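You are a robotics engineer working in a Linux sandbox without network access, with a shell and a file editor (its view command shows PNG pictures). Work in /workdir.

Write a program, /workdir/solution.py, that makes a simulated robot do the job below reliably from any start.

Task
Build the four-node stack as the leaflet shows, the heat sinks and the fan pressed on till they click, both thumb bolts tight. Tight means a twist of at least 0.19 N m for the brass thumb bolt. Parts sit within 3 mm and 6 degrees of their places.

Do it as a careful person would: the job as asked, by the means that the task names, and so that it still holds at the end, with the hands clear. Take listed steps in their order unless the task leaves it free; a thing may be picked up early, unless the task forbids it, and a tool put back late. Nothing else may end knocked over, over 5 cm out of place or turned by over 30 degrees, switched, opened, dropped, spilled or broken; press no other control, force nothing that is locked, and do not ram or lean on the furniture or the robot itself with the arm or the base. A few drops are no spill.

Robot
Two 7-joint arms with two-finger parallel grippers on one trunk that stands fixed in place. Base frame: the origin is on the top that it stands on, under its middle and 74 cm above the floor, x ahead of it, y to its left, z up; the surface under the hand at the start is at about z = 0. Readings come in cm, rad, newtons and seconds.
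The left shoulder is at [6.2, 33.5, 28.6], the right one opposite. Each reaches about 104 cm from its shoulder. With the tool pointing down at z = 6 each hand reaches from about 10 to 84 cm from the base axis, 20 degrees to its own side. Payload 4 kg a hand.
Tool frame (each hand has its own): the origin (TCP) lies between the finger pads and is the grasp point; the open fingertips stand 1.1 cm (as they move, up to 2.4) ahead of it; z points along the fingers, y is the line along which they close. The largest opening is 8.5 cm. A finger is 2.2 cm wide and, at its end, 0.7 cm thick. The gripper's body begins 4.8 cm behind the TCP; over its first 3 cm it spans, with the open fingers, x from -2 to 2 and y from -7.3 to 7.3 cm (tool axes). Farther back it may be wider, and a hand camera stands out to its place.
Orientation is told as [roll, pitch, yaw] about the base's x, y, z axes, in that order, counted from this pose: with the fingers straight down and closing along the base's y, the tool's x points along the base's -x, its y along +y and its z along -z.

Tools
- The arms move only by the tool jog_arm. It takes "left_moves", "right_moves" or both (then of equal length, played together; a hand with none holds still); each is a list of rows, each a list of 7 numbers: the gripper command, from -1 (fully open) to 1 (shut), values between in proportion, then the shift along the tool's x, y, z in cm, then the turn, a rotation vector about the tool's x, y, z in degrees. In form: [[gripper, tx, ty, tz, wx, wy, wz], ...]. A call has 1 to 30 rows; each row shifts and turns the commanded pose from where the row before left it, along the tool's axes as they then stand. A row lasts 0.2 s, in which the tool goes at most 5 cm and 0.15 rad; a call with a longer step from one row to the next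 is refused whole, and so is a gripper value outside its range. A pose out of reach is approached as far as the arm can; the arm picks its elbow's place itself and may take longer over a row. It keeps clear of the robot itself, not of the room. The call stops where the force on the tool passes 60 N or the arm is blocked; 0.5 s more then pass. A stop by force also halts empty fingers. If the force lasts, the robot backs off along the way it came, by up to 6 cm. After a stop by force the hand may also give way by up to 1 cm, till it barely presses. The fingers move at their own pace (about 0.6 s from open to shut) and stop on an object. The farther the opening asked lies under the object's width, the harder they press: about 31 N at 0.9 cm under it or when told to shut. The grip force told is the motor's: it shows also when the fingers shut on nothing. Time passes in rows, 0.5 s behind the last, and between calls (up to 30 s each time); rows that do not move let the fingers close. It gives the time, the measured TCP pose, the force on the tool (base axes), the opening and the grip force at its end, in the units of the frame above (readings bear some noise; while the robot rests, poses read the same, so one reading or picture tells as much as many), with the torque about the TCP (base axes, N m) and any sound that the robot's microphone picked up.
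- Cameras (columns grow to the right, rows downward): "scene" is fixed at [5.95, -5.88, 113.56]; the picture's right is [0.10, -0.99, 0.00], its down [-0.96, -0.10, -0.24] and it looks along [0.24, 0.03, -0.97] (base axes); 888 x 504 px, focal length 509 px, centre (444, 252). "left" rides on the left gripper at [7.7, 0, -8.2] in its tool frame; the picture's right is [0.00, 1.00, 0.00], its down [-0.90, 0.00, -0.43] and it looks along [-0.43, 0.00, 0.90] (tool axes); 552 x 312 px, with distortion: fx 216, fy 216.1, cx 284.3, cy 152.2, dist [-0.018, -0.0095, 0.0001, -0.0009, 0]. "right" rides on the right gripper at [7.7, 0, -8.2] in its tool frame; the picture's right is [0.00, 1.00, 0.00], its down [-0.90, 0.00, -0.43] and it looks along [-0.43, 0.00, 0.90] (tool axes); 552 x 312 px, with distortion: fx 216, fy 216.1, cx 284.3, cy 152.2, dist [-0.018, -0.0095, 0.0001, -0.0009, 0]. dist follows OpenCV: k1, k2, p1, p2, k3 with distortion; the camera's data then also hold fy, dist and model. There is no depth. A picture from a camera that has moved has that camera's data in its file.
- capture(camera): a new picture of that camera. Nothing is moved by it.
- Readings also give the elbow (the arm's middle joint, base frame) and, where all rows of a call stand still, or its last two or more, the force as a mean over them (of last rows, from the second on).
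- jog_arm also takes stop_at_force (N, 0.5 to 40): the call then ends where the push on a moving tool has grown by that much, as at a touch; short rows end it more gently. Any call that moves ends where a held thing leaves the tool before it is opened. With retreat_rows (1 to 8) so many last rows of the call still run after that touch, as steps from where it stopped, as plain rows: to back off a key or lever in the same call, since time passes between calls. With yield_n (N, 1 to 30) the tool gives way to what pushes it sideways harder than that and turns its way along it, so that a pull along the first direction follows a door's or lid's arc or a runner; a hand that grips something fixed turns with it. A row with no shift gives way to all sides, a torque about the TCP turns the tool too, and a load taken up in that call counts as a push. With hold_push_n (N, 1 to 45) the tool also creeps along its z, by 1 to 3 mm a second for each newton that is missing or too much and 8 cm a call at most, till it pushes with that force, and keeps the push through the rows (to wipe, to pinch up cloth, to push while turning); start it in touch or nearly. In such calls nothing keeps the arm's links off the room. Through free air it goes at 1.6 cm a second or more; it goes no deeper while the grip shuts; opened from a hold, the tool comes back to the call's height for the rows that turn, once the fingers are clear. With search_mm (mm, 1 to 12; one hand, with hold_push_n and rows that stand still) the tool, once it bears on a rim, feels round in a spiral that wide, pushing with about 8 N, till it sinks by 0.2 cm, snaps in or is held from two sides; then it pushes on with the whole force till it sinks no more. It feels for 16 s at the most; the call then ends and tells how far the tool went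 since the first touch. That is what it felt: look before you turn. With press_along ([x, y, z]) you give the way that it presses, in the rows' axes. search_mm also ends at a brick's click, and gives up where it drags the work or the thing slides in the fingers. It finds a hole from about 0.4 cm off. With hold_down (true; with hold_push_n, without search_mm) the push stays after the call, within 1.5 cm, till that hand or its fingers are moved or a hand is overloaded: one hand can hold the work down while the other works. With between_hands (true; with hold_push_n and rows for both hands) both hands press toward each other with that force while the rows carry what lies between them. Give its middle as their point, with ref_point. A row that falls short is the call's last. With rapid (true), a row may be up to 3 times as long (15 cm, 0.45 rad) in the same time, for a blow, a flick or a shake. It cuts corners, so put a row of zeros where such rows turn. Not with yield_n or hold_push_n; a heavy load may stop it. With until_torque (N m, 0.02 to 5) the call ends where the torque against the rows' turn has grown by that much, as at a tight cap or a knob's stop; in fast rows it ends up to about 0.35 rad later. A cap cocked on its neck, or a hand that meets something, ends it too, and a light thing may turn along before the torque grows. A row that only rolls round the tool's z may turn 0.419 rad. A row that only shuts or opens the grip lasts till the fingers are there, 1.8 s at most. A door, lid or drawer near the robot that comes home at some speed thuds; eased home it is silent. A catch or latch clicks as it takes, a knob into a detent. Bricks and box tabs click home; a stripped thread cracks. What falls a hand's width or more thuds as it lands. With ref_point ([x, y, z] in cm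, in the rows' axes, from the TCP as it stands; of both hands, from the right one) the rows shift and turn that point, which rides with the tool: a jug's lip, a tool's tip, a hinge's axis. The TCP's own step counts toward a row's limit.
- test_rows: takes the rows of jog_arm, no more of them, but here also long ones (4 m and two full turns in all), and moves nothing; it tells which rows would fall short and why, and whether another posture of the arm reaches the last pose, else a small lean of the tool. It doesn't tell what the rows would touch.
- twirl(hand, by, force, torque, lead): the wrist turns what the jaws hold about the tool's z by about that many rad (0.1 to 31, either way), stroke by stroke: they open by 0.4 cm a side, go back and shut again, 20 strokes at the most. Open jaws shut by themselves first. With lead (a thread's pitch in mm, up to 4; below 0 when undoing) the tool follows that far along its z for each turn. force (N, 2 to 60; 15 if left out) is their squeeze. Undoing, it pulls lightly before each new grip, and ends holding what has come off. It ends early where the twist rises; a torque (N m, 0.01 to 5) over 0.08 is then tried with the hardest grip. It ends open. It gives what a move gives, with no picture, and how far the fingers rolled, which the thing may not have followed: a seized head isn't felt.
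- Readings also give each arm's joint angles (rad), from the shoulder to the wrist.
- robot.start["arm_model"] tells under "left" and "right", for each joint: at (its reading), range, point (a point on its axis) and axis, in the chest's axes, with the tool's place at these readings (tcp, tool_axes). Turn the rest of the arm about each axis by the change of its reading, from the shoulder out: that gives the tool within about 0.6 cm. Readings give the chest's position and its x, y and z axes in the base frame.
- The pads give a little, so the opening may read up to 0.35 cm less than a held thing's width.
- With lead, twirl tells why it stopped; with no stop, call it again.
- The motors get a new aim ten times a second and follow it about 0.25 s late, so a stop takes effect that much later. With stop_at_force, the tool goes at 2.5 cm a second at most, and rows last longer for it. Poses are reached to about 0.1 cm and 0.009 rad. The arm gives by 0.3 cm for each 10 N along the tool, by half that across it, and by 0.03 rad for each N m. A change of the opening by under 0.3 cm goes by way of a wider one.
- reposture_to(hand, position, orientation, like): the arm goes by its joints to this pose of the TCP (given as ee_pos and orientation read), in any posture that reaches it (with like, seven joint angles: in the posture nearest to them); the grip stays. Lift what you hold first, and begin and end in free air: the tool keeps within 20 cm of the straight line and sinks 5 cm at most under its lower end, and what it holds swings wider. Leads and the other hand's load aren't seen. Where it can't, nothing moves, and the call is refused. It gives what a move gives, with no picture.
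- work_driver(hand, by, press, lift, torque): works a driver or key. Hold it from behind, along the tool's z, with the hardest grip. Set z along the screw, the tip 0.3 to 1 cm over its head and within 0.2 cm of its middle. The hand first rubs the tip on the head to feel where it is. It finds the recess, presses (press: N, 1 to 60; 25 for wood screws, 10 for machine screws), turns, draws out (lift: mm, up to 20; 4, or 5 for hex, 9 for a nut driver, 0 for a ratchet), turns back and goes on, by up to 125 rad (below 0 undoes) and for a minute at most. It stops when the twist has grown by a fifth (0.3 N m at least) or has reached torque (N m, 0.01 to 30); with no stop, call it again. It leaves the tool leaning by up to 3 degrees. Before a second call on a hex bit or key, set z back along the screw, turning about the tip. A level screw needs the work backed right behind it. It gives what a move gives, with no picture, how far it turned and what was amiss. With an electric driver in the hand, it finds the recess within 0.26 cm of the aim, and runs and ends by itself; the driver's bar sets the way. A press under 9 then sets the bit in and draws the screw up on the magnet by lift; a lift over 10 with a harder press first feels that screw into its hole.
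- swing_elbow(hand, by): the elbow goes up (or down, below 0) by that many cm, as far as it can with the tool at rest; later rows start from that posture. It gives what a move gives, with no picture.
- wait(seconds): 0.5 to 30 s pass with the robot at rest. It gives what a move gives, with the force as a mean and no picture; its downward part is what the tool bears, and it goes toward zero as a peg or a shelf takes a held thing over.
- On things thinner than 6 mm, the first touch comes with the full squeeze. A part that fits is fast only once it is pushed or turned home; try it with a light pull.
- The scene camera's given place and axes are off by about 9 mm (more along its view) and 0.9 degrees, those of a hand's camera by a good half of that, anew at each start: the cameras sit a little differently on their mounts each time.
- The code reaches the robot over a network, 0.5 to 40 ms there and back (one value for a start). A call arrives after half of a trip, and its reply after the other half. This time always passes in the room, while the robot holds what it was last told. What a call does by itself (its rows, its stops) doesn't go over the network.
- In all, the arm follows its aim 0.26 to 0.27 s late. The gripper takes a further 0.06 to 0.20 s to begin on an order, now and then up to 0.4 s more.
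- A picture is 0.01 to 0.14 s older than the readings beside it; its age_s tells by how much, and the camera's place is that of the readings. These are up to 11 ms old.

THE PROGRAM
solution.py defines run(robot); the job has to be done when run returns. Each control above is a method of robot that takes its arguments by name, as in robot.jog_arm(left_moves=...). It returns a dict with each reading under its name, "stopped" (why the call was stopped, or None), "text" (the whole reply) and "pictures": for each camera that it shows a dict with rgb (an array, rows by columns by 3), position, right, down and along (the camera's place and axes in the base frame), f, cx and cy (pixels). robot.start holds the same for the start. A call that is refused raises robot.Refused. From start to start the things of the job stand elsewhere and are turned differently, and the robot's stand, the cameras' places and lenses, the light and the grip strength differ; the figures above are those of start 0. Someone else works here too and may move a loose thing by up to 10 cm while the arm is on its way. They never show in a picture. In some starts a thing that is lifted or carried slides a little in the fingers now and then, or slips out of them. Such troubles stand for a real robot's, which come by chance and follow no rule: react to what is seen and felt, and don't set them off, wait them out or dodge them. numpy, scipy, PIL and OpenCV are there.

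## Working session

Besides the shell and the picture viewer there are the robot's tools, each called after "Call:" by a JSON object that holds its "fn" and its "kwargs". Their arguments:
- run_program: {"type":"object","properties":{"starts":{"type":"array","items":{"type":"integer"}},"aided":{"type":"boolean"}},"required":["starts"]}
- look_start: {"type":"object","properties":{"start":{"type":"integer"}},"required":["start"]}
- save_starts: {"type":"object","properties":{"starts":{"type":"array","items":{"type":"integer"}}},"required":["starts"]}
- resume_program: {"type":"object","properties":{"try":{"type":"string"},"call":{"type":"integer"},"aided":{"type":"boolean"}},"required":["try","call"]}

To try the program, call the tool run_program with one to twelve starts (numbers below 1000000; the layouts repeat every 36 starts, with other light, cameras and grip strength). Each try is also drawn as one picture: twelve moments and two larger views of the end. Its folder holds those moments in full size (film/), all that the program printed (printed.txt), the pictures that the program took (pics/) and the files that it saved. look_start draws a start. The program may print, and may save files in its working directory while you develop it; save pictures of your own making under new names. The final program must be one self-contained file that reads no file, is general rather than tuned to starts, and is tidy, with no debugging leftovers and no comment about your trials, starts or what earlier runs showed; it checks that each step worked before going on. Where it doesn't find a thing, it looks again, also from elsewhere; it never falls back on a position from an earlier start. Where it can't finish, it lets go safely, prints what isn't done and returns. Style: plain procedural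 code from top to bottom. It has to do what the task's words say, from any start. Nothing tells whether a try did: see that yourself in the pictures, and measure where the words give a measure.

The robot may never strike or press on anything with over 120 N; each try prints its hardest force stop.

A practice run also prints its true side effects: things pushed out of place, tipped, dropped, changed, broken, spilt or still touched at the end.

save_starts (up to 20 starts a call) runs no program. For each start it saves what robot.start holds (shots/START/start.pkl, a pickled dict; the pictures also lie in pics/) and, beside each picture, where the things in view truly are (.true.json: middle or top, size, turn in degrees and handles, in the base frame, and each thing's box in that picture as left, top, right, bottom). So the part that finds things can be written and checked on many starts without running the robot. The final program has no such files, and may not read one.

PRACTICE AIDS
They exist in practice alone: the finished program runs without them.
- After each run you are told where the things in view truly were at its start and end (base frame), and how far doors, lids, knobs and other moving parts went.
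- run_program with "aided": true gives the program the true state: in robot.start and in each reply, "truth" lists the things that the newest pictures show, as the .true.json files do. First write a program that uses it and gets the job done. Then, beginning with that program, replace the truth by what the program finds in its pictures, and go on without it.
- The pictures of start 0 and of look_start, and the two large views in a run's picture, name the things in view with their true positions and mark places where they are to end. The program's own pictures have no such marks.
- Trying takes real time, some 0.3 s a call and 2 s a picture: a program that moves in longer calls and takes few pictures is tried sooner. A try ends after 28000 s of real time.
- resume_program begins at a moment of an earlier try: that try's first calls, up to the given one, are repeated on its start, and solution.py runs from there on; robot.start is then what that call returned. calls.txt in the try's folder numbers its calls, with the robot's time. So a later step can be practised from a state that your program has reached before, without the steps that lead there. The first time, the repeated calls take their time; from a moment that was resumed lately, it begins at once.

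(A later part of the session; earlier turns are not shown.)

```bash
cd /workdir && cat src/70_handle.py src/80_job.py; cat dev/trace.py; cat dev/build.sh dev/l.sh dev/c.sh
```

```text
# ---------------------------------------------------------------- picking and placing

SEAT_DEPTHS = {"drive": 0.9, "heat sink": 0.24, "fan": 0.8}
CLICKING = ("heat sink", "fan")


def screens_for(*things):
    return thing_solids([one for one in THINGS if not any(one is thing for thing in things)], "solids")


def let_go(hand):
    """Opens the fingers a little and draws them up and away."""
    arm = ARMS[hand]
    arm["load"]["pose"] = tool_pose(hand) @ arm["load"]["in hand"]
    set_opening(hand, max(arm["load"]["width"], reading(hand, "opening")) + RELEASE_GAP)
    arm["load"] = None
    move_line(hand, lifted(arm["aim"], 5.0), 1.0, stop_at_force=15)


def approach(plan):
    """Brings the fingers down beside a thing, after a last look that it is still there; tells whether they got there."""
    thing, hand, kind = plan["thing"], plan["hand"], plan["thing"]["kind"]
    set_opening(hand, plan["opening"])
    if not travel(hand, plan["posture"]):
        return False
    above = ARMS[hand]["aim"]
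    pose, score = fit(kind, thing["pose"], [take_view(hand)], screens_for(thing), RESTING / 3, rounds=(6, 1))
    if kind == "bolt" and pose[2, 2] > 0.9:
        pose = shift(*(pose - thing["pose"])[:3, 3]) @ thing["pose"]
    LOG("last look", kind, round(score, 2), step_between(thing["pose"], pose) * [10, 10, 10, 57, 57, 57])  #DEV
    if score < 0.08 or not same_pose(kind, pose, thing["pose"], 0.3, 6):
        if not alike(MISSES, plan["tool"], 4, 180).any():
            return False
        pose = thing["pose"]
    tool, thing["pose"] = pose @ inverse(thing["pose"]) @ plan["tool"], pose
    move_line(hand, tool, 0.5, stop_at_force=6)
    if distance(tool_pose(hand), tool) < 0.35:
        return True
    move_line(hand, above, 1.0)
    return False


def push(plan):
    """Shoves a thing along the bench; tells whether the fingers went all the way."""
    hand = plan["hand"]
    if not approach(plan):
        return False
    done = move_line(hand, shift(*plan["stroke"]) @ ARMS[hand]["aim"], 0.4,
                     stop_at_force=25 if plan["thing"]["kind"] == "base" else 6)
    move_line(hand, shift(*-0.6 * unit(plan["stroke"])) @ ARMS[hand]["aim"], 0.5)
    move_line(hand, lifted(ARMS[hand]["aim"], 5.0), 1.0, stop_at_force=15)
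    return done


def pick_up(plan):
    """Grasps a thing and lifts it; tells whether the hand then holds it."""
    thing, hand, width = plan["thing"], plan["hand"], plan["grasp"]["width"]
    arm, rise = ARMS[hand], rise_of(thing["kind"], thing["pose"])
    if not approach(plan):
        return False
    tool, tip = arm["aim"], shift(0, 0, 2)
    offset = step_between(tool_pose(hand) @ tip, thing["pose"] @ plan["grasp"]["pose"] @ tip) * [1, 0, 1, 0, 1, 0]
    thing["in hand"] = tip @ nudge(offset) @ inverse(plan["grasp"]["pose"] @ tip)
    thing["width"], arm["load"] = width, thing
    if width - 0.4 < set_opening(hand, 0) < plan["opening"] - 0.5:
        move_line(hand, lifted(tool, rise), 0.5, stop_at_force=15)
        if load_lost(hand) or distance(tool_pose(hand), tool) > rise - 1:
            return not load_lost(hand)
        move_line(hand, tool, 0.5, stop_at_force=6)
    set_opening(hand, plan["opening"])
    arm["load"] = None
    move_line(hand, lifted(tool, rise), 1.0)
    return False


def check_load(hand, view):
    """Measures how the load sits in the fingers, where it may have slid down and turned."""
    load = ARMS[hand]["load"]
    kind, pads = load["kind"], view["tool"] @ shift(0, 0, 1.8)
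    tight, wide = np.array([0.06, 0.04, 0.03, 0.005, 0.01, 0.01]), np.array([0.2, 0.04, 0.15, 0.01, 0.08, 0.01])
    if kind in ("heat sink", "drive", "bolt"):
        wide = tight * [1, 1, 4, 1, 1, 1]
    pose, score = fit(kind, load["pose"], [view], thing_solids([]), tight, pads, (6, 1))
    slid, slid_score = max((fit(kind, shift(0, 0, -drop) @ load["pose"], [view], thing_solids([]), wide, pads, (30, 10, 1))
                            for drop in (0.1, 0.35, 0.6, 0.85)), key=lambda entry: entry[1])
    LOG("in hand", round(score, 2), step_between(pads, pose @ inverse(load["pose"]) @ pads) * [10, 10, 10, 57, 57, 57], round(slid_score, 2), step_between(pads, slid @ inverse(load["pose"]) @ pads) * [10, 10, 10, 57, 57, 57], "SLID" * int(slid_score > 1.25 * score))  #DEV
    load["pose"] = slid if slid_score > 1.25 * score else pose
    load["in hand"] = inverse(view["tool"]) @ load["pose"]


def check_plate(view):
    """The pose of the stack's top plate in a picture; None if the stack has moved off and had to be searched for."""
    plate = top_plate()
    pose, score = fit(plate["kind"], plate["pose"], [view], screens_for(plate), RESTING / 3, rounds=(10, 1))
    LOG("support", plate["kind"], round(score, 2), step_between(plate["pose"], pose) * [10, 10, 10, 57, 57, 57])  #DEV
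    if score < 0.1:
        find_stack()
        return None
    if plate is STACK[0] or not same_pose(plate["kind"], pose, plate["pose"], 0.25, 2):
        move_stack(pose)
    return pose


def measured_seat(kind, plate_pose, view):
    """Where the next part has to go. Plates are set halfway toward the stack's axis, so that the bolt holes stay in line."""
    support, offset = seat_of(kind)
    pose = plate_pose @ inverse(top_plate()["pose"]) @ support["pose"]
    if kind in (*DECKS, "roof"):
        pose = support["pose"] @ nudge(step_between(support["pose"], pose) / 2)
    if kind == "heat sink":
        pose = fit("board", pose, [view], screens_for(support), RESTING / 4, rounds=(6, 1))[0]
    return pose @ offset


def heard_snap():
    return "snap" in STATE["reply"]["text"].partition("heard")[2]


def set_down(hand, tool, start, force):
    """Lowers the load from `start` cm above a tool pose until it bears; tells how much too high it stays."""
    if move_line(hand, lifted(tool, start), 1.0, stop_at_force=6):
        move_line(hand, lifted(tool, -0.5), 0.15, stop_at_force=force)
    LOG("down", (tool_pose(hand) - tool)[:3, 3] * 10)  #DEV
    return tool_pose(hand)[2, 3] - tool[2, 3]


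def spiral(number):
    """Small level shifts that cover a growing disc evenly."""
    return shift(*0.06 * np.sqrt(number) * np.array([np.cos(2.4 * number), np.sin(2.4 * number), 0]))


def insert(hand, goal):
    """Feels the load into its seat, trying all around the measured place; tells whether it went in."""
    load = ARMS[hand]["load"]
    tool, depth = goal @ inverse(load["in hand"]), SEAT_DEPTHS.get(load["kind"], 0.6)
    heights = [depth]
    for number in range(14):
        heights.append(set_down(hand, spiral(number) @ tool, max(heights) + 0.4, 4))
        sunk = heights[-1] < max(0.3 * depth, max(heights[1:]) - 0.85 * depth)
        if load["kind"] in CLICKING:
            if sunk and not heard_snap():
                move_line(hand, lifted(ARMS[hand]["aim"], -1), 0.1, stop_at_force=14)
            sunk = heard_snap()
        if load_lost(hand) or heights[-1] > depth + 1:
            break
        if sunk:
            move_line(hand, lifted(ARMS[hand]["aim"], -0.6), 0.1, stop_at_force=4)
            return True
        move_line(hand, lifted(ARMS[hand]["aim"], max(heights) + 0.3 - heights[-1]), 1.0)
    return False


def insert_bolt(hand, goal):
    """Feeds a bolt down its hole, feeling around wherever its tip meets a rim; tells whether it went to the bottom."""
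    tool, height, number = goal @ inverse(ARMS[hand]["load"]["in hand"]), rise_of("bolt", goal) - 1.6, 0
    while number < 30 and not load_lost(hand):
        reached = set_down(hand, spiral(number) @ tool, height + 0.4, 2.5)
        if reached < 0.3:
            return not load_lost(hand)
        if reached < height - 2.2:
            tool, height, number = spiral(number) @ tool, reached, 0
        number += 1
        move_line(hand, lifted(ARMS[hand]["aim"], max(height - reached, 0) + 0.3), 1.0)
    return False


def sits_well(hand, thing, goal):
    """Whether the part that the hand has just let go of is seen in its seat, if need be from more sides."""
    views = [take_view(hand)]
    for more, spread in ((0, RESTING / 3), (2, LOOSE / 3)):
        views += look_around(middle(thing["kind"], goal), more)
        pose, score = fit(thing["kind"], goal, views, screens_for(thing), spread, rounds=(10, 1))
        LOG("after", thing["kind"], round(score, 2), step_between(goal, pose) * [10, 10, 10, 57, 57, 57])  #DEV
        if score > (0.1 if more else 0.17) and same_pose(thing["kind"], pose, goal, 0.25, 4):
            return True
    return False


def seat_load(plan):
    """Carries the load to the stack, sets it in its seat and lets go; tells whether it sits there."""
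    thing, hand, kind = plan["thing"], plan["hand"], plan["thing"]["kind"]
    for _ in range(2):
        if not travel(hand, plan["arrival"]):
            return False
        view = take_view(hand)
        plate_pose = None if load_lost(hand) else check_plate(view)
        if plate_pose is None:
            return False
        check_load(hand, view)
        goal = measured_seat(kind, plate_pose, view)
        if insert_bolt(hand, goal) if kind == "bolt" else insert(hand, goal):
            let_go(hand)
            return kind in (*CLICKING, "bolt") or sits_well(hand, thing, goal)
        move_line(hand, lifted(ARMS[hand]["aim"], view["tool"][2, 3] - tool_pose(hand)[2, 3]), 0.5, stop_at_force=15)
    return False


def set_aside(hand, goals=()):
    """Puts the load down at one of the goals or else on any free spot; failing that, on what is right below it."""
    load = ARMS[hand]["load"]
    for places in filter(None, (goals, free_places(load))):
        tools = np.array([twin for place in places for twin in twins(load["kind"], place)]) @ inverse(load["in hand"])
        costs, joints = grasp_costs(hand, tools, np.full(len(tools), load["width"]), RELEASE_GAP,
                                    rise_of(load["kind"], places[0]), standing())
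        best = np.argmin(costs + 0.3 * abs(joints - reading(hand, "joint angles")).max(axis=1))
        if np.isfinite(costs[best]) and not load_lost(hand) and travel(hand, joints[best]):
            if load["kind"] == "bolt":
                insert_bolt(hand, tools[best] @ load["in hand"])
            else:
                set_down(hand, tools[best], 1.5, 3)
            break
    else:
        if not load_lost(hand):
            move_line(hand, shift(0, 0, 2.5 - tool_pose(hand)[2, 3]) @ ARMS[hand]["aim"], 0.5, stop_at_force=3)
    let_go(hand)


def carry_out(plan):
    """Pushes, moves or seats a thing as planned, and leaves the hand empty; tells whether that worked."""
    if plan["job"] == "push":
        return push(plan)
    worked = pick_up(plan) and (plan["job"] == "detour" or seat_load(plan))
    if ARMS[plan["hand"]]["load"]:
        set_aside(plan["hand"], [plan["goal"]] * (plan["job"] == "detour"))
    return worked


def install(kind):
    """Puts the next part of a kind on the stack; tells whether it is there."""
    surveys = 0
    for _ in range(14):
        for drive in of_kind(kind) * (kind == "drive"):
            if abs(drive["pose"][2, 1]) > 0.7 and "read" not in drive:
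                read_label(drive)
        plans = next_plans(kind)
        if cheapest(plans)["cost"] >= 30 and surveys < 2:
            surveys += 1
            THINGS[:] = [thing for thing in THINGS if thing["kind"] != kind or thing["seated"]]
            search(kind, survey(bench_spots(3.0 * surveys)), [-99, -199], [199, STATE["side wall"] + 90],
                   more=ORDER.count(kind) - len(of_kind(kind)))
            continue
        if not plans:
            break
        plan = cheapest(plans)
        LOG("PLAN", kind, plan["job"], plan["thing"]["kind"] * (plan["thing"]["kind"] != kind), plan["hand"], round(plan["cost"], 1), DESC(plan["thing"]["pose"]), "tool", DESC(inverse(plan["thing"]["pose"]) @ plan["tool"]), round(plan["opening"], 1), plan.get("stroke", ""))  #DEV
        if not carry_out(plan):
            LOG("MISS")  #DEV
            MISSES.append(plan["tool"])
        elif plan["job"] == "seat":
            support, offset = seat_of(kind)
            plan["thing"].update(seated=True, pose=support["pose"] @ offset)
            STACK.append(plan["thing"])
            return True
        find_again(plan["thing"])
    return False


# ---------------------------------------------------------------- the bolts

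RUNNING_TORQUE, FINAL_TORQUE = 0.1, 0.25   # N m; the task asks for at least 0.19


def make_room():
    """Shoves the bare base away from the robot's column if no hand could turn a bolt where it stands."""
    for _ in range(3):
        cost = stroke_cost(STACK[0])
        plans = [plan for plan in plan_push(STACK[0], (1.5, 3, 4.5), stroke_cost) if plan["cost"] < cost] if cost > 14 else []
        LOG("ROOM", cost, cheapest(plans)["cost"], cheapest(plans).get("stroke"))  #DEV
        if not plans:
            return
        if not push(cheapest(plans)):
            MISSES.append(cheapest(plans)["tool"])
        find_stack()


def turn_down(hand, start, angle):
    """Turns a knob stroke by stroke, held lightly while it runs free; tells whether it twice bore the final torque."""
    turned, firm, holds = 0.0, False, 0
    whole_thread = 360 * THREAD_LENGTH / THREAD_PITCH
    for _ in range(150):
        move_line(hand, start, 3.5)
        set_opening(hand, 0 if firm else KNOB_WIDTH - 0.4)
        stroke = 40 if firm else angle
        end = start @ turn(2, stroke) @ shift(0, 0, THREAD_PITCH * stroke / 360)
        move_line(hand, end, 0.6 if firm else 3.5, until_torque=FINAL_TORQUE if firm else RUNNING_TORQUE)
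        resisted = "torque" in (STATE["reply"]["stopped"] or "")
        turned += np.degrees(step_between(start, tool_pose(hand))[5])
        LOG("stroke", round(turned), firm, resisted, reading(hand, "ft_force"), reading(hand, "finger_force"))  #DEV
        holds = holds + 1 if firm and resisted else 0
        firm = resisted or turned > 1.15 * whole_thread
        set_opening(hand, KNOB_WIDTH + 1.0)
        if holds == 2 or turned > 1.4 * whole_thread:
            break
    move_line(hand, start, 3.5)
    return holds == 2


def knob_offset(bolt, hole, view):
    """How far a bolt's knob is seen from where it sits when screwed home, as a shift."""
    spread = np.array([0.05, 0.05, 0.15, 1e-5, 1e-5, 1e-5])
    fits = [fit("bolt", shift(0, 0, rise) @ hole, [view], screens_for(bolt), spread, rounds=(10, 1)) for rise in (0, THREAD_LENGTH)]
    LOG("knob", *[((pose - hole)[:3, 3] * 10, round(score, 2)) for pose, score in fits])  #DEV
    return (max(fits, key=lambda entry: entry[1])[0] - hole)[:3, 3]


def tighten(bolt):
    """Screws a bolt that stands in its hole down to the final torque; tells whether it is then tight and home."""
    home = inverse(top_plate()["pose"]) @ shift(0, 0, -THREAD_LENGTH) @ bolt["pose"]
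    for _ in range(3):
        plans = plan_strokes(top_plate()["pose"] @ home, standing(bolt))
        if not plans:
            return False
        plan = min(plans, key=lambda one: one["cost"] + np.sum(miss_costs(one["tool"])))
        hand = plan["hand"]
        LOG("TIGHTEN", hand, plan["angle"], plan["cost"], plan["posture"])  #DEV
        MISSES.append(plan["tool"])
        set_opening(hand, KNOB_WIDTH + 1.0)
        view = take_view(hand) if travel(hand, plan["posture"]) else None
        roof = check_plate(view) if view else None
        if roof is None:
            continue
        start = plan["tool"].copy()
        start[:2, 3] = (roof @ home)[:2, 3] + knob_offset(bolt, roof @ home, view)[:2]
        move_line(hand, lifted(start, 3.0))
        tight = move_line(hand, start, 0.5, stop_at_force=5) and turn_down(hand, start, plan["angle"])
        move_line(hand, lifted(start, 4.0), 1.0)
        if tight and knob_offset(bolt, roof @ home, take_view(hand))[2] < 0.6 * THREAD_LENGTH:
            return True
    return False


# ---------------------------------------------------------------- the job

def build(undone):
    """Works through the list of steps and strikes out each one that is done."""
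    first_survey()
    for attempt in (1, 2):
        if not of_kind("base"):
            search("base", survey(bench_spots(3.0 * attempt)), [-99, -199], [199, STATE["side wall"] + 90])
    if not of_kind("base"):
        return
    STACK.extend(of_kind("base"))
    STACK[0]["seated"] = True
    make_room()
    for kind in ORDER:
        if not install(kind):
            return
        undone.remove(f"fit the {kind}")
    for bolt in [thing for thing in STACK if thing["kind"] == "bolt"]:
        if tighten(bolt):
            undone.remove("tighten a bolt")


def run(robot):
    for collection in (STATE, ARMS, THINGS, STACK, MISSES):
        collection.clear()
    STATE.update(robot=robot, reply=robot.start)
    for hand in HANDS:
        learn_arm(hand)
    build_part_models()
    build_fixture_models()
    build_grasps()
    undone = [f"fit the {kind}" for kind in ORDER] + ["tighten a bolt"] * 2
    try:
        build(undone)
    except robot.Refused as refusal:
        print("The robot refused a call:", refusal)
    for hand in sorted(HANDS, key=parked):
        if ARMS[hand]["load"]:
            set_aside(hand)
        park(hand)
    print("Not done: " + ", ".join(undone) if undone else "The stack is built and both bolts are tight.")
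    LOG("RESULT", undone)  #DEV


# ---- development tracing
import pickle as _pk, time as _tm, traceback as _tb
_T0=_tm.time(); _N={'calls':0,'view':0}
def LOG(*a):
    with open('log.txt','a') as f:
        with np.printoptions(precision=2,suppress=True,linewidth=250): print(f"[{_N['calls']} {STATE.get('reply',{}).get('time_s',0):.0f}s r{_tm.time()-_T0:.0f} c{_tm.process_time():.0f}]",*a,file=f)
class _Spy:
    def __init__(s,r): s.r=r; s.start=r.start; s.Refused=r.Refused
    def __getattr__(s,n):
        def f(**k):
            try: r=getattr(s.r,n)(**k)
            except s.Refused as e: LOG('REFUSED',n,str(e)[:200],k.get('position'),k.get('like')); raise
            _N['calls']+=1
            if n not in('capture','wait','test_rows'):
                h=k.get('hand') or ('left' if 'left_moves' in k else 'right')
                ex=[l[:230] for l in r['text'].split('\n') if not l.startswith(('left_','right_','time_s','chest','left joints','right joints'))]
                ex=['TOUCH' if 'as much as was asked' in e else e for e in ex]
                dq=f" dq={abs(np.array(k['like'])-r[h+'_joint angles']).max():.2f}" if 'like' in k else ''
                LOG('  .',n[:5],h[0],np.array(r[h+'_ee_pos']),np.degrees(r[h+'_orientation']).round(1),'F',np.array(r[h+'_ft_force']),'o',r[h+'_opening'],dq,{a:b for a,b in k.items() if a not in('hand','position','orientation','like','left_moves','right_moves')} or '',*ex)
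            if n=='capture' and r.get('truth'): _truth(r,k['camera'])
            return r
        return f
_NAMES={'stack base':'base','node board':'board','silver drive':'drive','white roof':'roof','black heat sink':'heat sink','brass thumb bolt':'bolt','black fan':'fan'}
_said=set()
def _truth(r,h):
    l=ARMS[h]['load']
    if l: l['pose']=tool_pose(h)@l['in hand']
    for t in r['truth']:
        k=_NAMES.get(t['name'],t['name']); c=[u for u in THINGS if u['kind']==k]
        if not c: continue
        mid=lambda u: apply(u['pose'],[0,0,KNOB_TOP/2]) if k=='bolt' else middle(k,u['pose'])
        u=min(c,key=lambda u:np.linalg.norm(mid(u)-t['centre'])); d=t['centre']-mid(u)
        if u is l and np.linalg.norm(d)<3: LOG('TRUE load',k,'off(tool mm)',d@tool_pose(h)[:3,:3]*10,'tilt',t['tilt'],round(np.degrees(np.arccos(min(u['pose'][2,2],1)))))
        elif np.linalg.norm(d)>.35 and (k,*t['centre']) not in _said: _said.add((k,*t['centre'])); LOG('TRUE differs',k,t['centre'],t['yaw'],t['tilt'],'by',d)
_mv=make_view
def make_view(hand,picture):
    v=_mv(hand,picture); v['id']=_N['view']; _N['view']+=1
    _pk.dump({'view':v,'stack':STACK,'arms':ARMS,'things':THINGS,'state':{k:(x if k!='reply' else {a:b for a,b in x.items() if a!='pictures'}) for k,x in STATE.items() if k not in('robot','views')},'calls':_N['calls']},open(f"v{v['id']:03d}.pkl",'wb'))
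    LOG('  view',v['id'],hand); return v
_run=run
def run(robot):
    try: _run(_Spy(robot))
    except SystemError as e: LOG('STOP',e)
    except Exception: LOG('CRASH',_tb.format_exc()); raise
    finally: LOG('END')
def DESC(p): return f"[{p[0,3]:.2f} {p[1,3]:.2f} {p[2,3]:.2f}] yaw {np.degrees(np.arctan2(p[1,0],p[0,0])):.1f} tilt {np.degrees(np.arccos(np.clip(p[2,2],-1,1))):.1f}"
cd /workdir; cat src/*.py $* dev/trace.py > solution.py; python -m pyflakes solution.py 2>/dev/null; python -c "compile(open('/workdir/solution.py').read(),'s','exec')"; date
# l.sh RUN_START [pattern]
r=$(printf %03d ${1%_*}); grep -v "   \. \|  view\|found\|spare\|mount ch\|calibrated" /workdir/runs/${r}_start${1#*_}/log.txt | grep -E "${2:-.}" | sed -E 's/ r[0-9]+ c[0-9]+\]/]/; s/ +/ /g' | cut -c1-190
# c.sh RUN_START from to : all lines for calls from..to
r=$(printf %03d ${1%_*}); awk -v a=$2 -v b=$3 '{n=substr($1,2)+0} n>=a&&n<=b' /workdir/runs/${r}_start${1#*_}/log.txt | sed -E "s/ r[0-9]+ c[0-9]+\]/]/; s/ +/ /g; s/'stop_at_force': /f/" | cut -c1-${4:-200}
```

```bash
cd /workdir && sh dev/build.sh && cat dev/lib.py dev/plan.py dev/hard.py dev/all.sh; ls dev
```

```text
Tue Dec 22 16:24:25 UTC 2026
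import glob,pickle,json,sys,time,os
for _f in sorted(glob.glob('/workdir/src/*.py')): exec(compile(open(_f).read(),_f,'exec'))
np.set_printoptions(precision=2,suppress=True,linewidth=220)
def LOG(*a): pass
class Fake: pass
def start_of(s):
    r=Fake();r.start=pickle.load(open(f'/workdir/shots/{s}/start.pkl','rb'));STATE.clear();THINGS.clear();STATE.update(robot=r,reply=r.start)
    for h in HANDS: learn_arm(h)
    return [make_view(h,r.start['pictures'][h]) for h in HANDS]
def truth(s):
    T={}
    for c in ['scene','left','right']:
        for t in json.load(open(f'/workdir/shots/{s%36}/pics/000_{c}.true.json'))['things']: T[(t['name'],tuple(t['centre']))]=t
    return list(T.values())
def rundir(r):
    a,_,b=str(r).partition('_'); return sorted(glob.glob(f'/workdir/runs/{int(a):03d}_start'+(b or '*')))[0]
def loadv(r,i,state=True):
    d=pickle.load(open(f'{rundir(r)}/v{i:03d}.pkl','rb'))
    if state:
        ARMS.clear();ARMS.update(d['arms']);THINGS[:]=d['things'];STACK[:]=d.get('stack',[]);STATE.clear();STATE.update(d['state'])
    return d['view']
def nviews(r): return len(glob.glob(rundir(r)+'/v*.pkl'))
def save(n,im): cv2.imwrite('/workdir/viz/'+n,im[...,::-1] if im.ndim==3 else im)
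def tile(ims,n):
    ims=list(ims)
    while len(ims)%n: ims.append(ims[0]*0)
    return np.vstack([np.hstack(ims[i:i+n]) for i in range(0,len(ims),n)])
def survey_of(r,n=18):
    f=f'/tmp/sv_{r}.pkl'
    if not os.path.exists(f):
        V=[loadv(r,i) for i in range(min(n,nviews(r)))]; THINGS.clear()
        for h in HANDS: ARMS[h]['mount']=np.eye(4); calibrate_by_features(h,V)
        find_walls(V); pickle.dump((V,ARMS,STATE),open(f,'wb'))
    V,a,s=pickle.load(open(f,'rb')); ARMS.clear();ARMS.update(a);STATE.clear();STATE.update(s);THINGS.clear(); return V
def mosaic(V,z,x0,x1,y0,y1,res=.1,p=6):
    X,Y=np.meshgrid(np.arange(x1,x0,-res),np.arange(y1,y0,-res),indexing='ij');P=np.dstack([X,Y,X*0+z]);acc=0;W=1e-12
    for v in V:
        px=project(v,P);w=(sample(open_pixels(v),px,cv2.INTER_NEAREST)*(30/np.linalg.norm(P-camera_pose(v)[:3,3],axis=2))**p)[...,None]
        acc=acc+w*sample(v['rgb'],px);W=W+w
    return (acc/W).astype(np.uint8)
def yaw_of(p): return np.degrees(np.arctan2(p[1,0],p[0,0]))
def desc(p): return f"[{p[0,3]:.2f} {p[1,3]:.2f} {p[2,3]:.2f}] yaw {yaw_of(p):.1f} tilt {np.degrees(np.arccos(np.clip(p[2,2],-1,1))):.1f}"
def overlay(v,things,z=2,crop=None):
    im=cv2.resize(v['rgb'],None,fx=z,fy=z,interpolation=cv2.INTER_CUBIC); S=thing_solids(things,'solids')
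    for t in things:
        if 'edges' not in MODELS[t['kind']]: continue
        e=MODELS[t['kind']]['edges'];p=apply(t['pose'],e[:,:3]);p+=e[:,6:]*unit(np.cross(e[:,3:6]@t['pose'][:3,:3].T,p-camera_pose(v)[:3,3]))
        for q in (project(v,p[in_sight(v,p,S)])+.5)*z-.5: cv2.circle(im,(int(q[0]*16),int(q[1]*16)),10 if z<3 else 16,(255,0,255) if 'red' not in t['kind'] and t['kind']!='mat' else (0,255,255),-1,cv2.LINE_AA,4)
    if crop is not None:
        c=project(v,np.array(crop[0],float))*z;r=crop[1]; im=cv2.warpAffine(im,np.float32([[1,0,int(r-c[0])],[0,1,int(r-c[1])]]),(2*r,2*r))
    return im
DESC=desc
NAMES={'stack base':'base','node board':'board','silver drive':'drive','white roof':'roof','black heat sink':'heat sink'}
def check(s):
    out=[]
    for t in truth(s):
        k=NAMES.get(t['name'],t['name']); c=[u for u in THINGS if u['kind']==k]
        if k not in MODELS: continue
        if not c: out.append(f'MISSING {k}');continue
        u=min(c,key=lambda u:np.linalg.norm(middle(k,u['pose'])-t['centre']));d=np.linalg.norm(middle(k,u['pose'])-t['centre']);per=MODELS[k]['period']
        dy=abs((yaw_of(u['pose'])-t['yaw']+per/2)%per-per/2);dt=abs(np.degrees(np.arccos(min(u['pose'][2,2],1)))-t['tilt'])
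        if d>.25 or dy>(6 if k=='heat sink' else 2.5) or dt>3: out.append(f"BAD {k} {t['centre']} yaw {t['yaw']} tilt {t['tilt']}: d {d:.2f} dyaw {dy:.1f} dtilt {dt:.1f} sc {u['score']:.2f}")
    return out
def world(r):
    V=survey_of(r);a,s,T=pickle.load(open(f'/workdir/dev/world_{r.split("_")[1]}.pkl','rb'));ARMS.update(a);THINGS[:]=T
    for v in V: v.pop('open',0)
    return V
def strip(V,p,things=(),n=7,z=4,r=110):
    p=np.array(p,float);W=nearest_views(V,p,n);ims=[overlay(v,list(things),z,(p,r)) for v in W];return np.hstack(ims+[np.zeros((2*r,2*r,3),np.uint8)]*(n-len(ims)))
def by_calls(r,c):
    for i in range(nviews(r)):
        if pickle.load(open(f'{rundir(r)}/v{i:03d}.pkl','rb'))['calls']>=c: return loadv(r,i)
exec(open('/workdir/dev/lib.py').read())
build_part_models();build_fixture_models();t=time.time();build_grasps()
for r in sys.argv[1:]:
    world(r)
    for t in THINGS: t['seated']=False
    STACK[:]=of_kind('base');STACK[0]['seated']=True;out=[];t0=time.time()
    c=stroke_cost(STACK[0]);out.append(f'S{c:.1f}')
    if c>14:
        p=cheapest(plan_push(STACK[0],(1.5,3,4.5),stroke_cost));out.append(f"ROOM {p['cost']:.1f} {p.get('stroke')}")
        if 'goal' in p: STACK[0]['pose']=p['goal'];out.append(f'S{stroke_cost(STACK[0]):.1f}')
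    for kind in ORDER:
        sup,off=seat_of(kind);seat=sup['pose']@off;C=[t for t in THINGS if t['kind']==kind and not t['seated']]
        if not C: th={'kind':kind};THINGS.append(th);out.append(kind[:2]+'?')
        for i in range(4*bool(C)):
            p=cheapest(next_plans(kind))
            if p['cost']>=30: th=C[0];out.append(f"FAIL {kind} {desc(th['pose'])} {p['cost']:.0f}");break
            th=p['thing'];th['pose']=p['goal']
            if p['job']=='push': out.append(f"PUSH {kind[:2]}{p['hand'][0].upper()}{p['cost']:.0f} {p['stroke'][:2].round()} tilt {np.degrees(np.arcsin(p['tool'][2,:2])).round()}")
            elif p['cost']>7.5 or abs(p['tool'][2,1])>.1 and kind!='board': out.append(f"{'*'*(p['job']!='seat')}{th['kind'][:2]}{p['hand'][0].upper()}{p['cost']:.0f}g{p['opening']-p['grasp']['width']:.1f}r{np.degrees(np.arcsin(p['tool'][2,1])):.0f}")
            if p['job']=='seat': break
        th['pose']=seat;th['seated']=True;STACK.append(th)
    print(r,round(time.time()-t0),*out)
exec(open('/workdir/dev/lib.py').read())
build_part_models();build_fixture_models();build_grasps()
CASES={'10_5':None,'10_6':(57,-44),'10_7':(58.4,-38.7),'10_8':(54.4,-42),'9_19':(46.4,-86.9),'19_17':(57.2,-59.5),'19_21':(39.2,-62.6),'19_23':(50.9,-39.7),'20_26':(52.2,-46.2),'20_28':(59.7,-54.9),'20_30':(59,-40.7),'20_31':(54.6,-40.5)}
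def case(r):
    world(r);STACK[:]=of_kind('base');STACK[0]['seated']=True
    C=of_kind('heat sink')+of_kind('drive')
    t=min(C,key=lambda t:np.linalg.norm(t['pose'][:2,3]-CASES[r]) if CASES[r] else t['pose'][1,3])
    THINGS[:]=[u for u in THINGS if u is t or u['kind'] not in('heat sink','drive','board')]
    return t
if len(sys.argv)>1:
  for r in CASES:
    t=case(r);c=middle(t['kind'],t['pose']);b=min(of_kind('bolt'),key=lambda u:u['pose'][1,3])['pose'][:3,3]
    print(r,t['kind'],'wall',round(c[1]-STATE['side wall'],1),'bolt rel',(b-c)[:2].round(1),'yaw',round(yaw_of(t['pose'])))
    o=[]
    for roll in (0,5,10,15):
        n=[y for y in range(-45,46,3) if any(plan_picks(t,(y,s*roll)) for s in (1,-1))];o.append(f'r{roll}:{len(n)}'+(f'({min(n,key=abs)})' if n else ''))
    hull=thing_solids([t]);P=[]
    for h in range(0,360,20):
        way=turn(2,h)[:3,0];spot=hull[0,:3]+ray_depths(hull[0,:3],way[None],hull)[0,0]*way-[0,0,extents(hull)[0,2]-.15]
        T,own=pushing_tools(spot,h,2000);k=sum(np.isfinite(grasp_costs(H,T,0*own,0,5,standing())[0]).sum() for H in ['right'])
        if k:P.append(f'{h}:{k}')
    print('    ',*o,' push',*P)
# usage: all.sh script  -> runs it on all surveyed layouts, two at a time
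export OMP_NUM_THREADS=1 OPENBLAS_NUM_THREADS=1
cat /workdir/dev/surveys.txt | xargs -n 1 -P 2 sh -c "python $* \$0 > /tmp/out_\$0.txt 2>&1"
for r in $(cat /workdir/dev/surveys.txt); do cat /tmp/out_$r.txt; done
all.sh
ba.py
build.sh
c.sh
drv.py
drv2.py
drv3.py
e1.py
e2.py
e3.py
e4.py
e5.py
e6.py
e7.py
e8.py
e9.py
explib.py
fake.py
fitdims.py
geo.py
hard.py
kin.py
l.sh
lib.py
meas.py
plan.py
redo.py
resume.py
stock.py
sub.py
summ.py
summ2.py
surveys.txt
surveys_old.txt
trace.py
world_0.pkl
world_1.pkl
world_10.pkl
world_11.pkl
world_12.pkl
world_13.pkl
world_14.pkl
world_15.pkl
world_16.pkl
world_17.pkl
world_18.pkl
world_19.pkl
world_2.pkl
world_20.pkl
world_21.pkl
world_22.pkl
world_23.pkl
world_24.pkl
world_25.pkl
world_26.pkl
world_27.pkl
world_28.pkl
world_29.pkl
world_3.pkl
world_30.pkl
world_31.pkl
world_32.pkl
world_33.pkl
world_34.pkl
world_35.pkl
world_4.pkl
world_5.pkl
world_6.pkl
world_7.pkl
world_8.pkl
world_9.pkl
```

Call:
{"fn": "run_program", "kwargs": {"starts": [36,37,38,41,46,48], "aided": true}}

```text
start 36: the program ran to its end; ended at 2143 s after 1173 calls; force stops 0; side effects: none; picture: runs/021_start36/film.png
truly, at the start (base frame, cm): stack base middle [25.5, -1.1, 1.0], turned -4.0 degrees; blue deck middle [41.5, 30.1, 1.7], turned -88.0 degrees; node board middle [16.6, -17.8, 0.8], turned -35.0 degrees; silver drive middle [34.0, 11.9, 1.1], turned 71.0 degrees; green deck middle [16.3, 16.6, 1.7], turned -101.0 degrees; node board middle [22.5, -35.2, 2.2], turned 114.0 degrees; silver drive middle [40.6, -19.6, 1.1], turned -90.0 degrees; yellow deck middle [26.4, 31.4, 1.7], turned -90.0 degrees; node board middle [34.3, -39.3, 0.8], turned -12.0 degrees; silver drive middle [47.7, -18.6, 1.6], turned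 3.0 degrees; red deck middle [45.6, 14.6, 1.7], turned 179.0 degrees; node board middle [31.5, -19.3, 2.4], turned -37.0 degrees; silver drive middle [46.1, -35.3, 1.1], turned -102.0 degrees; white roof middle [43.9, 1.0, 0.6], turned -94.0 degrees; black heat sink middle [11.0, -26.9, 0.7], turned -96.0 degrees; black heat sink middle [59.8, -28.7, 0.7], turned 47.0 degrees
truly, at the end (base frame, cm): stack base middle [25.5, -1.1, 1.0], turned -4.0 degrees; blue deck middle [25.5, -1.1, 3.1], turned -4.0 degrees; node board middle [25.3, -2.8, 5.8], turned -4.0 degrees; silver drive middle [25.7, 2.7, 11.2], turned -4.0 degrees; green deck middle [25.4, -1.1, 5.9], turned -4.0 degrees; node board middle [25.3, -2.9, 11.4], turned -4.0 degrees; silver drive middle [25.7, 2.8, 2.8], turned 176.0 degrees; yellow deck middle [25.4, -1.2, 8.7], turned -4.0 degrees; node board middle [25.3, -2.9, 8.6], turned -4.0 degrees; silver drive middle [25.8, 2.8, 5.6], turned -4.0 degrees; red deck middle [25.3, -1.2, 11.5], turned -4.0 degrees; node board middle [25.4, -2.8, 3.0], turned -4.0 degrees; silver drive middle [25.7, 2.8, 8.4], turned 176.0 degrees; white roof middle [43.9, 1.0, 0.6], turned -94.0 degrees; black heat sink middle [35.0, 13.1, 1.1], turned -170.0 degrees; roof fan middle [55.6, 25.7, 1.0], turned 3.0 degrees
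Not done: fit the heat sink, fit the roof, fit the fan, fit the bolt, fit the bolt, tighten a bolt, tighten a bolt

start 37: the program ran to its end; ended at 1293 s after 637 calls; force stops 0; side effects: none; picture: runs/021_start37/film.png
truly, at the start (base frame, cm): stack base middle [28.4, 0.4, 1.0], turned -87.0 degrees; blue deck middle [41.5, 32.5, 1.7], turned -92.0 degrees; node board middle [34.5, -33.1, 2.4], turned 163.0 degrees; silver drive middle [64.1, -30.6, 1.1], turned -155.0 degrees; green deck middle [22.0, 18.0, 1.7], turned -91.0 degrees; node board middle [22.0, -30.4, 2.1], turned 120.0 degrees; silver drive middle [46.2, -14.5, 1.6], turned 0.0 degrees; yellow deck middle [20.9, 33.4, 1.7], turned -122.0 degrees; node board middle [47.1, -4.4, 2.0], turned -145.0 degrees; silver drive middle [45.4, -35.9, 1.1], turned 177.0 degrees; red deck middle [36.6, 16.2, 1.7], turned -81.0 degrees; node board middle [17.4, -16.2, 0.8], turned 85.0 degrees; silver drive middle [46.4, -28.6, 1.1], turned 31.0 degrees; white roof middle [43.8, 0.9, 0.6], turned -85.0 degrees; black heat sink middle [26.2, -40.5, 0.7], turned 59.0 degrees; black heat sink middle [59.2, -39.6, 0.7], turned -131.0 degrees
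truly, at the end (base frame, cm): stack base middle [28.4, 0.4, 1.0], turned -87.0 degrees; blue deck middle [28.4, 0.4, 3.1], turned -87.0 degrees; green deck middle [28.5, 0.4, 5.9], turned -87.0 degrees; node board middle [26.8, 0.2, 11.4], turned -87.0 degrees; yellow deck middle [28.5, 0.4, 8.7], turned -87.0 degrees; red deck middle [28.5, 0.4, 11.5], turned -87.0 degrees; white roof middle [28.4, 0.4, 13.1], turned -87.0 degrees; black heat sink middle [26.7, 1.5, 11.6], turned -86.0 degrees; roof fan middle [28.4, 0.4, 13.9], turned -87.0 degrees; brass thumb bolt middle [32.5, 5.9, 8.1], turned -98.0 degrees; brass thumb bolt middle [24.2, -5.1, 8.1], turned -98.0 degrees
The stack is built and both bolts are tight.

start 38: the program ran to its end; ended at 2240 s after 1139 calls; force stops 7, the hardest at 71 N; side effects: none; picture: runs/021_start38/film.png
truly, at the start (base frame, cm): stack base middle [20.9, -45.0, 1.0], turned -104.0 degrees; blue deck middle [34.5, -12.2, 1.7], turned -90.0 degrees; node board middle [18.2, -64.4, 2.4], turned -89.0 degrees; silver drive middle [32.5, -48.0, 1.1], turned 91.0 degrees; green deck middle [23.6, -28.7, 1.7], turned -89.0 degrees; node board middle [19.5, -81.5, 1.8], turned 87.0 degrees; silver drive middle [64.7, -76.5, 1.1], turned -124.0 degrees; yellow deck middle [7.2, -13.3, 1.7], turned -28.0 degrees; node board middle [30.9, -61.9, 2.4], turned 77.0 degrees; silver drive middle [36.4, -87.2, 1.1], turned -3.0 degrees; red deck middle [38.0, -30.5, 1.7], turned -89.0 degrees; node board middle [37.5, -79.2, 2.3], turned 136.0 degrees; silver drive middle [41.3, -64.1, 1.6], turned -176.0 degrees; white roof middle [40.1, -46.2, 0.6], turned -93.0 degrees; black heat sink middle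 [26.9, -86.0, 0.7], turned 36.0 degrees; black heat sink middle [41.0, -79.0, 0.7], turned -146.0 degrees
truly, at the end (base frame, cm): stack base middle [21.1, -45.1, 1.0], turned -106.0 degrees; blue deck middle [21.1, -45.1, 3.1], turned -106.0 degrees; green deck middle [21.1, -45.2, 5.9], turned -106.0 degrees; silver drive middle [24.9, -46.3, 11.2], turned 74.0 degrees; yellow deck middle [21.1, -45.2, 8.7], turned -106.0 degrees; node board middle [19.5, -44.8, 11.4], turned -106.0 degrees; red deck middle [21.1, -45.2, 11.5], turned -106.0 degrees; white roof middle [21.1, -45.2, 13.1], turned -106.0 degrees; black heat sink middle [19.9, -43.6, 11.6], turned -106.0 degrees; roof fan middle [21.1, -45.2, 13.9], turned -106.0 degrees; brass thumb bolt middle [26.8, -41.3, 8.1], turned 90.0 degrees; brass thumb bolt middle [15.3, -48.9, 8.1], turned -109.0 degrees
The stack is built and both bolts are tight.

start 41: the program ran to its end; ended at 4537 s after 3212 calls; force stops 0; side effects: none; picture: runs/021_start41/film.png
truly, at the start (base frame, cm): stack base middle [23.6, -0.9, 1.0], turned 45.0 degrees; blue deck middle [43.0, 31.3, 1.7], turned -88.0 degrees; node board middle [20.5, -38.0, 0.8], turned 153.0 degrees; silver drive middle [46.2, -10.5, 1.6], turned 0.0 degrees; green deck middle [26.1, 17.2, 1.7], turned -101.0 degrees; node board middle [15.9, -18.7, 0.8], turned 70.0 degrees; silver drive middle [46.2, -14.5, 1.6], turned 0.0 degrees; yellow deck middle [25.7, 31.8, 1.7], turned -91.0 degrees; node board middle [39.8, 3.0, 1.7], turned -146.0 degrees; silver drive middle [46.2, -18.5, 1.6], turned 0.0 degrees; red deck middle [40.6, 16.7, 1.7], turned -87.0 degrees; node board middle [28.2, -25.6, 2.2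], turned -179.0 degrees; silver drive middle [46.2, -22.5, 1.6], turned 0.0 degrees; white roof middle [44.9, -0.4, 0.6], turned -99.0 degrees; black heat sink middle [30.6, -39.5, 0.7], turned 135.0 degrees; black heat sink middle [46.8, -41.2, 0.7], turned 167.0 degrees
truly, at the end (base frame, cm): stack base middle [23.6, -0.9, 1.0], turned 45.0 degrees; blue deck middle [23.6, -0.9, 3.1], turned 45.0 degrees; node board middle [20.5, -38.0, 0.8], turned 153.0 degrees; green deck middle [23.5, -0.9, 5.9], turned 45.0 degrees; yellow deck middle [23.5, -0.9, 8.7], turned 45.0 degrees; silver drive middle [20.7, 1.9, 8.4], turned 45.0 degrees; red deck middle [40.6, 16.7, 1.7], turned -87.0 degrees; node board middle [24.8, -2.1, 8.6], turned 45.0 degrees; silver drive middle [46.2, -22.6, 1.6], turned 0.0 degrees; white roof middle [44.9, -0.4, 0.6], turned -99.0 degrees; black heat sink middle [46.8, -41.2, 0.7], turned 167.0 degrees; black heat sink middle [22.7, 16.1, 0.7], turned -96.0 degrees; roof fan middle [61.8, 28.2, 1.0], turned -95.0 degrees; brass thumb bolt middle [42.6, -29.4, 7.8], turned -73.0 degrees; brass thumb bolt middle [44.1, -34.3, 7.8], turned -73.0 degrees
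Not done: fit the heat sink, fit the red deck, fit the board, fit the drive, fit the heat sink, fit the roof, fit the fan, fit the bolt, fit the bolt, tighten a bolt, tighten a bolt

start 46: the program ran to its end; ended at 2289 s after 1381 calls; force stops 0; side effects: none; picture: runs/021_start46/film.png
truly, at the start (base frame, cm): stack base middle [25.5, -28.8, 1.0], turned -86.0 degrees; blue deck middle [40.3, 2.2, 1.7], turned -80.0 degrees; node board middle [13.5, -42.5, 2.0], turned -162.0 degrees; silver drive middle [46.3, -39.2, 1.6], turned 9.0 degrees; green deck middle [25.3, -12.9, 1.7], turned -94.0 degrees; node board middle [19.4, -55.9, 2.6], turned 31.0 degrees; silver drive middle [46.9, -43.2, 1.6], turned 9.0 degrees; yellow deck middle [13.8, 3.8, 1.7], turned -115.0 degrees; node board middle [27.7, -45.8, 2.4], turned 11.0 degrees; silver drive middle [47.6, -47.1, 1.6], turned 9.0 degrees; red deck middle [44.0, -13.2, 1.7], turned -91.0 degrees; node board middle [44.1, -64.8, 1.5], turned 126.0 degrees; silver drive middle [33.6, -69.5, 1.1], turned -12.0 degrees; white roof middle [44.3, -28.5, 0.6], turned -13.0 degrees; black heat sink middle [17.3, -68.4, 0.7], turned -133.0 degrees; black heat sink middle [38.0, -63.2, 0.7], turned -152.0 degrees
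truly, at the end (base frame, cm): stack base middle [25.5, -27.6, 1.0], turned -88.0 degrees; blue deck middle [25.5, -27.6, 3.1], turned -88.0 degrees; green deck middle [25.5, -27.6, 5.9], turned -88.0 degrees; yellow deck middle [25.5, -27.6, 8.7], turned -88.0 degrees; red deck middle [25.5, -27.6, 11.5], turned -88.0 degrees; node board middle [23.9, -27.7, 11.4], turned -88.0 degrees; white roof middle [25.5, -27.6, 13.1], turned -88.0 degrees; black heat sink middle [23.8, -26.4, 11.6], turned 93.0 degrees; roof fan middle [25.5, -27.6, 13.9], turned 2.0 degrees; brass thumb bolt middle [29.7, -22.2, 8.1], turned -101.0 degrees; brass thumb bolt middle [21.2, -33.1, 8.1], turned -99.0 degrees
The stack is built and both bolts are tight.

start 48: the program ran to its end; ended at 1802 s after 855 calls; force stops 0; side effects: none; picture: runs/021_start48/film.png
truly, at the start (base frame, cm): stack base middle [23.0, -14.6, 1.0], turned -89.0 degrees; blue deck middle [37.5, 17.8, 1.7], turned -91.0 degrees; node board middle [17.1, -28.9, 2.4], turned 103.0 degrees; silver drive middle [60.0, -42.4, 1.1], turned -155.0 degrees; green deck middle [14.8, 1.9, 1.7], turned -101.0 degrees; node board middle [15.6, -42.5, 2.0], turned -150.0 degrees; silver drive middle [42.0, -28.5, 1.6], turned 1.0 degrees; yellow deck middle [22.7, 17.0, 1.7], turned -93.0 degrees; node board middle [30.4, -28.0, 2.1], turned 23.0 degrees; silver drive middle [35.4, -37.9, 0.6], turned 94.0 degrees; red deck middle [33.8, 0.7, 1.7], turned -92.0 degrees; node board middle [38.3, -49.6, 2.0], turned -110.0 degrees; silver drive middle [58.3, -53.2, 1.1], turned 35.0 degrees; white roof middle [41.2, -14.6, 0.6], turned -94.0 degrees; black heat sink middle [61.3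, -47.7, 0.7], turned -86.0 degrees; black heat sink middle [20.1, -53.1, 0.7], turned 96.0 degrees
truly, at the end (base frame, cm): stack base middle [23.0, -14.6, 1.0], turned -89.0 degrees; blue deck middle [23.0, -14.6, 3.1], turned -89.0 degrees; green deck middle [23.1, -14.6, 5.9], turned -89.0 degrees; node board middle [21.4, -14.6, 11.4], turned -89.0 degrees; yellow deck middle [23.1, -14.6, 8.7], turned -89.0 degrees; silver drive middle [36.9, -44.5, 0.6], turned 103.0 degrees; red deck middle [23.1, -14.6, 11.5], turned -89.0 degrees; white roof middle [41.2, -14.6, 0.6], turned -94.0 degrees; black heat sink middle [40.0, -47.4, 0.7], turned -97.0 degrees; roof fan middle [55.6, 19.4, 1.0], turned 35.0 degrees; brass thumb bolt middle [48.9, -44.6, 7.8], turned -93.0 degrees; brass thumb bolt middle [48.5, -49.7, 7.8], turned -93.0 degrees
Not done: fit the drive, fit the heat sink, fit the roof, fit the fan, fit the bolt, fit the bolt, tighten a bolt, tighten a bolt
```

```bash
cd /workdir; sh dev/l.sh 21_37 "PLAN|MISS|SLID|TIGHT|stroke|knob|ROOM|TRUE diff|RESULT|stack|REFUS" | cut -c1-150 | awk '!/stroke/ || NR%6==0 || /True/'
```

```text
[55 76s] ROOM 4.0 30 None
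[55 76s] PLAN blue deck seat left 0.4 [41.49 32.49 0.00] yaw -92.2 tilt 0.0 tool [0.00 3.90 2.87] yaw 180.0 tilt 180.0 2.6 
[72 135s] PLAN board seat right 0.7 [47.14 -4.40 1.18] yaw -144.8 tilt 1.6 tool [2.43 0.05 2.56] yaw -180.0 tilt 170.0 6.0 
[93 169s] PLAN drive seat left 1.0 [46.19 -14.61 0.50] yaw -0.4 tilt 0.0 tool [0.00 -0.00 3.53] yaw 0.0 tilt 180.0 1.9 
[120 213s] PLAN heat sink seat right 2.0 [44.88 -40.09 0.00] yaw 2.4 tilt 0.0 tool [-0.00 0.43 3.05] yaw 90.0 tilt 160.0 3.6 
[139 249s] PLAN green deck seat right 0.6 [22.04 17.96 -0.00] yaw -91.1 tilt 0.0 tool [0.23 3.90 3.02] yaw 180.0 tilt 170.0 2.6 
[160 281s] stack 0.015273033369641852 [28.37 0.40 1.40] yaw -86.9 tilt 0.0 [28.40 3.97 1.40] yaw -97.6 tilt 0.0
[165 293s] MISS
[174 311s] PLAN green deck seat right 0.4 [12.29 13.54 -0.00] yaw -32.5 tilt 0.0 tool [-0.00 3.90 2.87] yaw 0.0 tilt 180.0 2.6 
[191 337s] PLAN board seat right 0.9 [34.49 -33.16 1.63] yaw 162.5 tilt 0.3 tool [2.43 0.05 2.56] yaw -180.0 tilt 170.0 6.0 
[209 369s] PLAN drive seat right 1.1 [46.34 -28.61 -0.00] yaw 31.8 tilt 0.0 tool [-0.00 0.00 3.53] yaw -180.0 tilt 180.0 1.9 
[228 413s] PLAN heat sink seat left 2.9 [26.22 -40.63 0.00] yaw 60.5 tilt 0.0 tool [0.45 -0.00 3.08] yaw 0.0 tilt 160.0 3.0 
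[247 453s] PLAN yellow deck seat right 0.4 [20.97 33.40 -0.00] yaw -122.0 tilt 0.0 tool [0.00 3.90 2.87] yaw 180.0 tilt 180.0 2.6 
[267 487s] PLAN board seat left 1.1 [17.44 -16.30 0.00] yaw 84.6 tilt 0.0 tool [3.00 0.05 2.40] yaw 180.0 tilt 180.0 6.0 
[288 529s] PLAN drive seat right 1.2 [45.35 -35.92 0.00] yaw 176.5 tilt 0.0 tool [0.00 -0.00 3.88] yaw -180.0 tilt 180.0 1.9 
[309 564s] PLAN heat sink seat right 3.2 [59.14 -39.61 0.00] yaw 49.2 tilt 0.0 tool [0.45 0.00 3.08] yaw 0.0 tilt 160.0 3.0 
[327 599s] PLAN red deck seat left 0.4 [36.65 16.14 0.00] yaw -81.1 tilt 0.0 tool [0.00 3.90 2.87] yaw -180.0 tilt 180.0 2.6 
[349 638s] PLAN board seat left 2.3 [22.26 -30.45 1.29] yaw 119.5 tilt 16.7 tool [3.40 -0.45 3.00] yaw -90.0 tilt 160.0 2.7 
[369 674s] PLAN drive seat right 2.1 [64.06 -30.61 0.00] yaw 24.9 tilt 0.0 tool [-0.00 0.00 3.53] yaw 0.0 tilt 180.0 1.9 
[384 707s] in hand 0.19 [ 0.44 -0.04 0.04 0. -0.05 -0.04] 0.25 [ 0.35 -0.05 1.84 0. 0.19 -0.04] SLID
[391 719s] PLAN heat sink detour right 8.4 [53.62 -37.40 0.00] yaw 18.3 tilt 0.0 tool [-0.59 0.45 3.07] yaw -25.1 tilt 148.0 4.0 
[410 765s] TRUE differs heat sink [44.0, 20.3, 0.7] 33.0 0 by [17.4 18.8 -2.49]
[416 775s] PLAN heat sink seat left 1.0 [43.97 20.25 0.00] yaw 32.1 tilt 0.0 tool [-0.00 -0.00 2.82] yaw 90.0 tilt 180.0 3.6 
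[432 816s] PLAN roof seat left 0.4 [43.84 0.82 -0.00] yaw -85.4 tilt 0.0 tool [0.00 0.00 2.38] yaw 90.0 tilt 180.0 6.5 
[451 844s] PLAN fan seat left 1.3 [59.38 31.71 -0.00] yaw 64.1 tilt 0.0 tool [-0.00 0.00 3.09] yaw 180.0 tilt 180.0 5.8 
[468 891s] PLAN bolt seat right 0.5 [55.05 -25.90 0.55] yaw 0.0 tilt 1.0 tool [-0.00 0.22 15.50] yaw 90.0 tilt 170.0 3.2 
[485 930s] PLAN bolt seat right 0.4 [55.30 -31.09 0.50] yaw -0.0 tilt 0.3 tool [0.00 0.00 15.34] yaw 60.0 tilt 180.0 3.2 
[500 968s] TIGHTEN left 150 2.0 [ 0.79 0.28 0. 1.88 0. 0.98 -2.71]
[507 980s] knob (array([ 0.23, -0.17, 1.26]), np.float64(0.06)) (array([-0.09, -0.12, 4.98]), np.float64(0.39))
[512 990s] stroke 150 False False [-1.4 -0.5 -0.6] 18.2
[536 1058s] stroke 1050 False False [ 0.3 2.1 -3.4] 18.5
[556 1111s] stroke 1706 False True [ 0.9 -0.3 -0.4] 18.3
[560 1121s] stroke 1720 True True [ 0.1 0. -0.4] 37.7
[564 1128s] stroke 1733 True True [ 0.7 -0.3 0.4] 37.4
[569 1133s] TRUE differs bolt [32.5, 5.9, 8.1] -98.0 0 by [-0.03 0.02 -0.45]
[569 1133s] knob (array([-0.07, -0.12, 0.04]), np.float64(0.4)) (array([-0.28, 0.35, 3.03]), np.float64(0.28))
[569 1133s] TIGHTEN left 150 2.0 [ 1.12 0.37 0. 1.74 0. 1.03 -2.69]
[573 1136s] knob (array([-0.2 , -0.38, 2.12]), np.float64(0.13)) (array([-0.37, -0.06, 5.22]), np.float64(0.35))
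[578 1145s] stroke 150 False False [-4. 1.7 -0.2] 21.5
[602 1213s] stroke 1050 False False [-3.9 0.9 0.1] 21.8
[622 1268s] stroke 1692 False True [-1.4 1. 0.3] 21.8
[626 1279s] stroke 1723 True True [0.2 1.1 1.1] 38.4
[630 1283s] stroke 1723 True True [-0.4 0.3 0.6] 37.9
[635 1288s] knob (array([-0.28, -0.19, 0.46]), np.float64(0.33)) (array([-0.23, 0.19, 4.36]), np.float64(0.23))
[637 1293s] RESULT []
```

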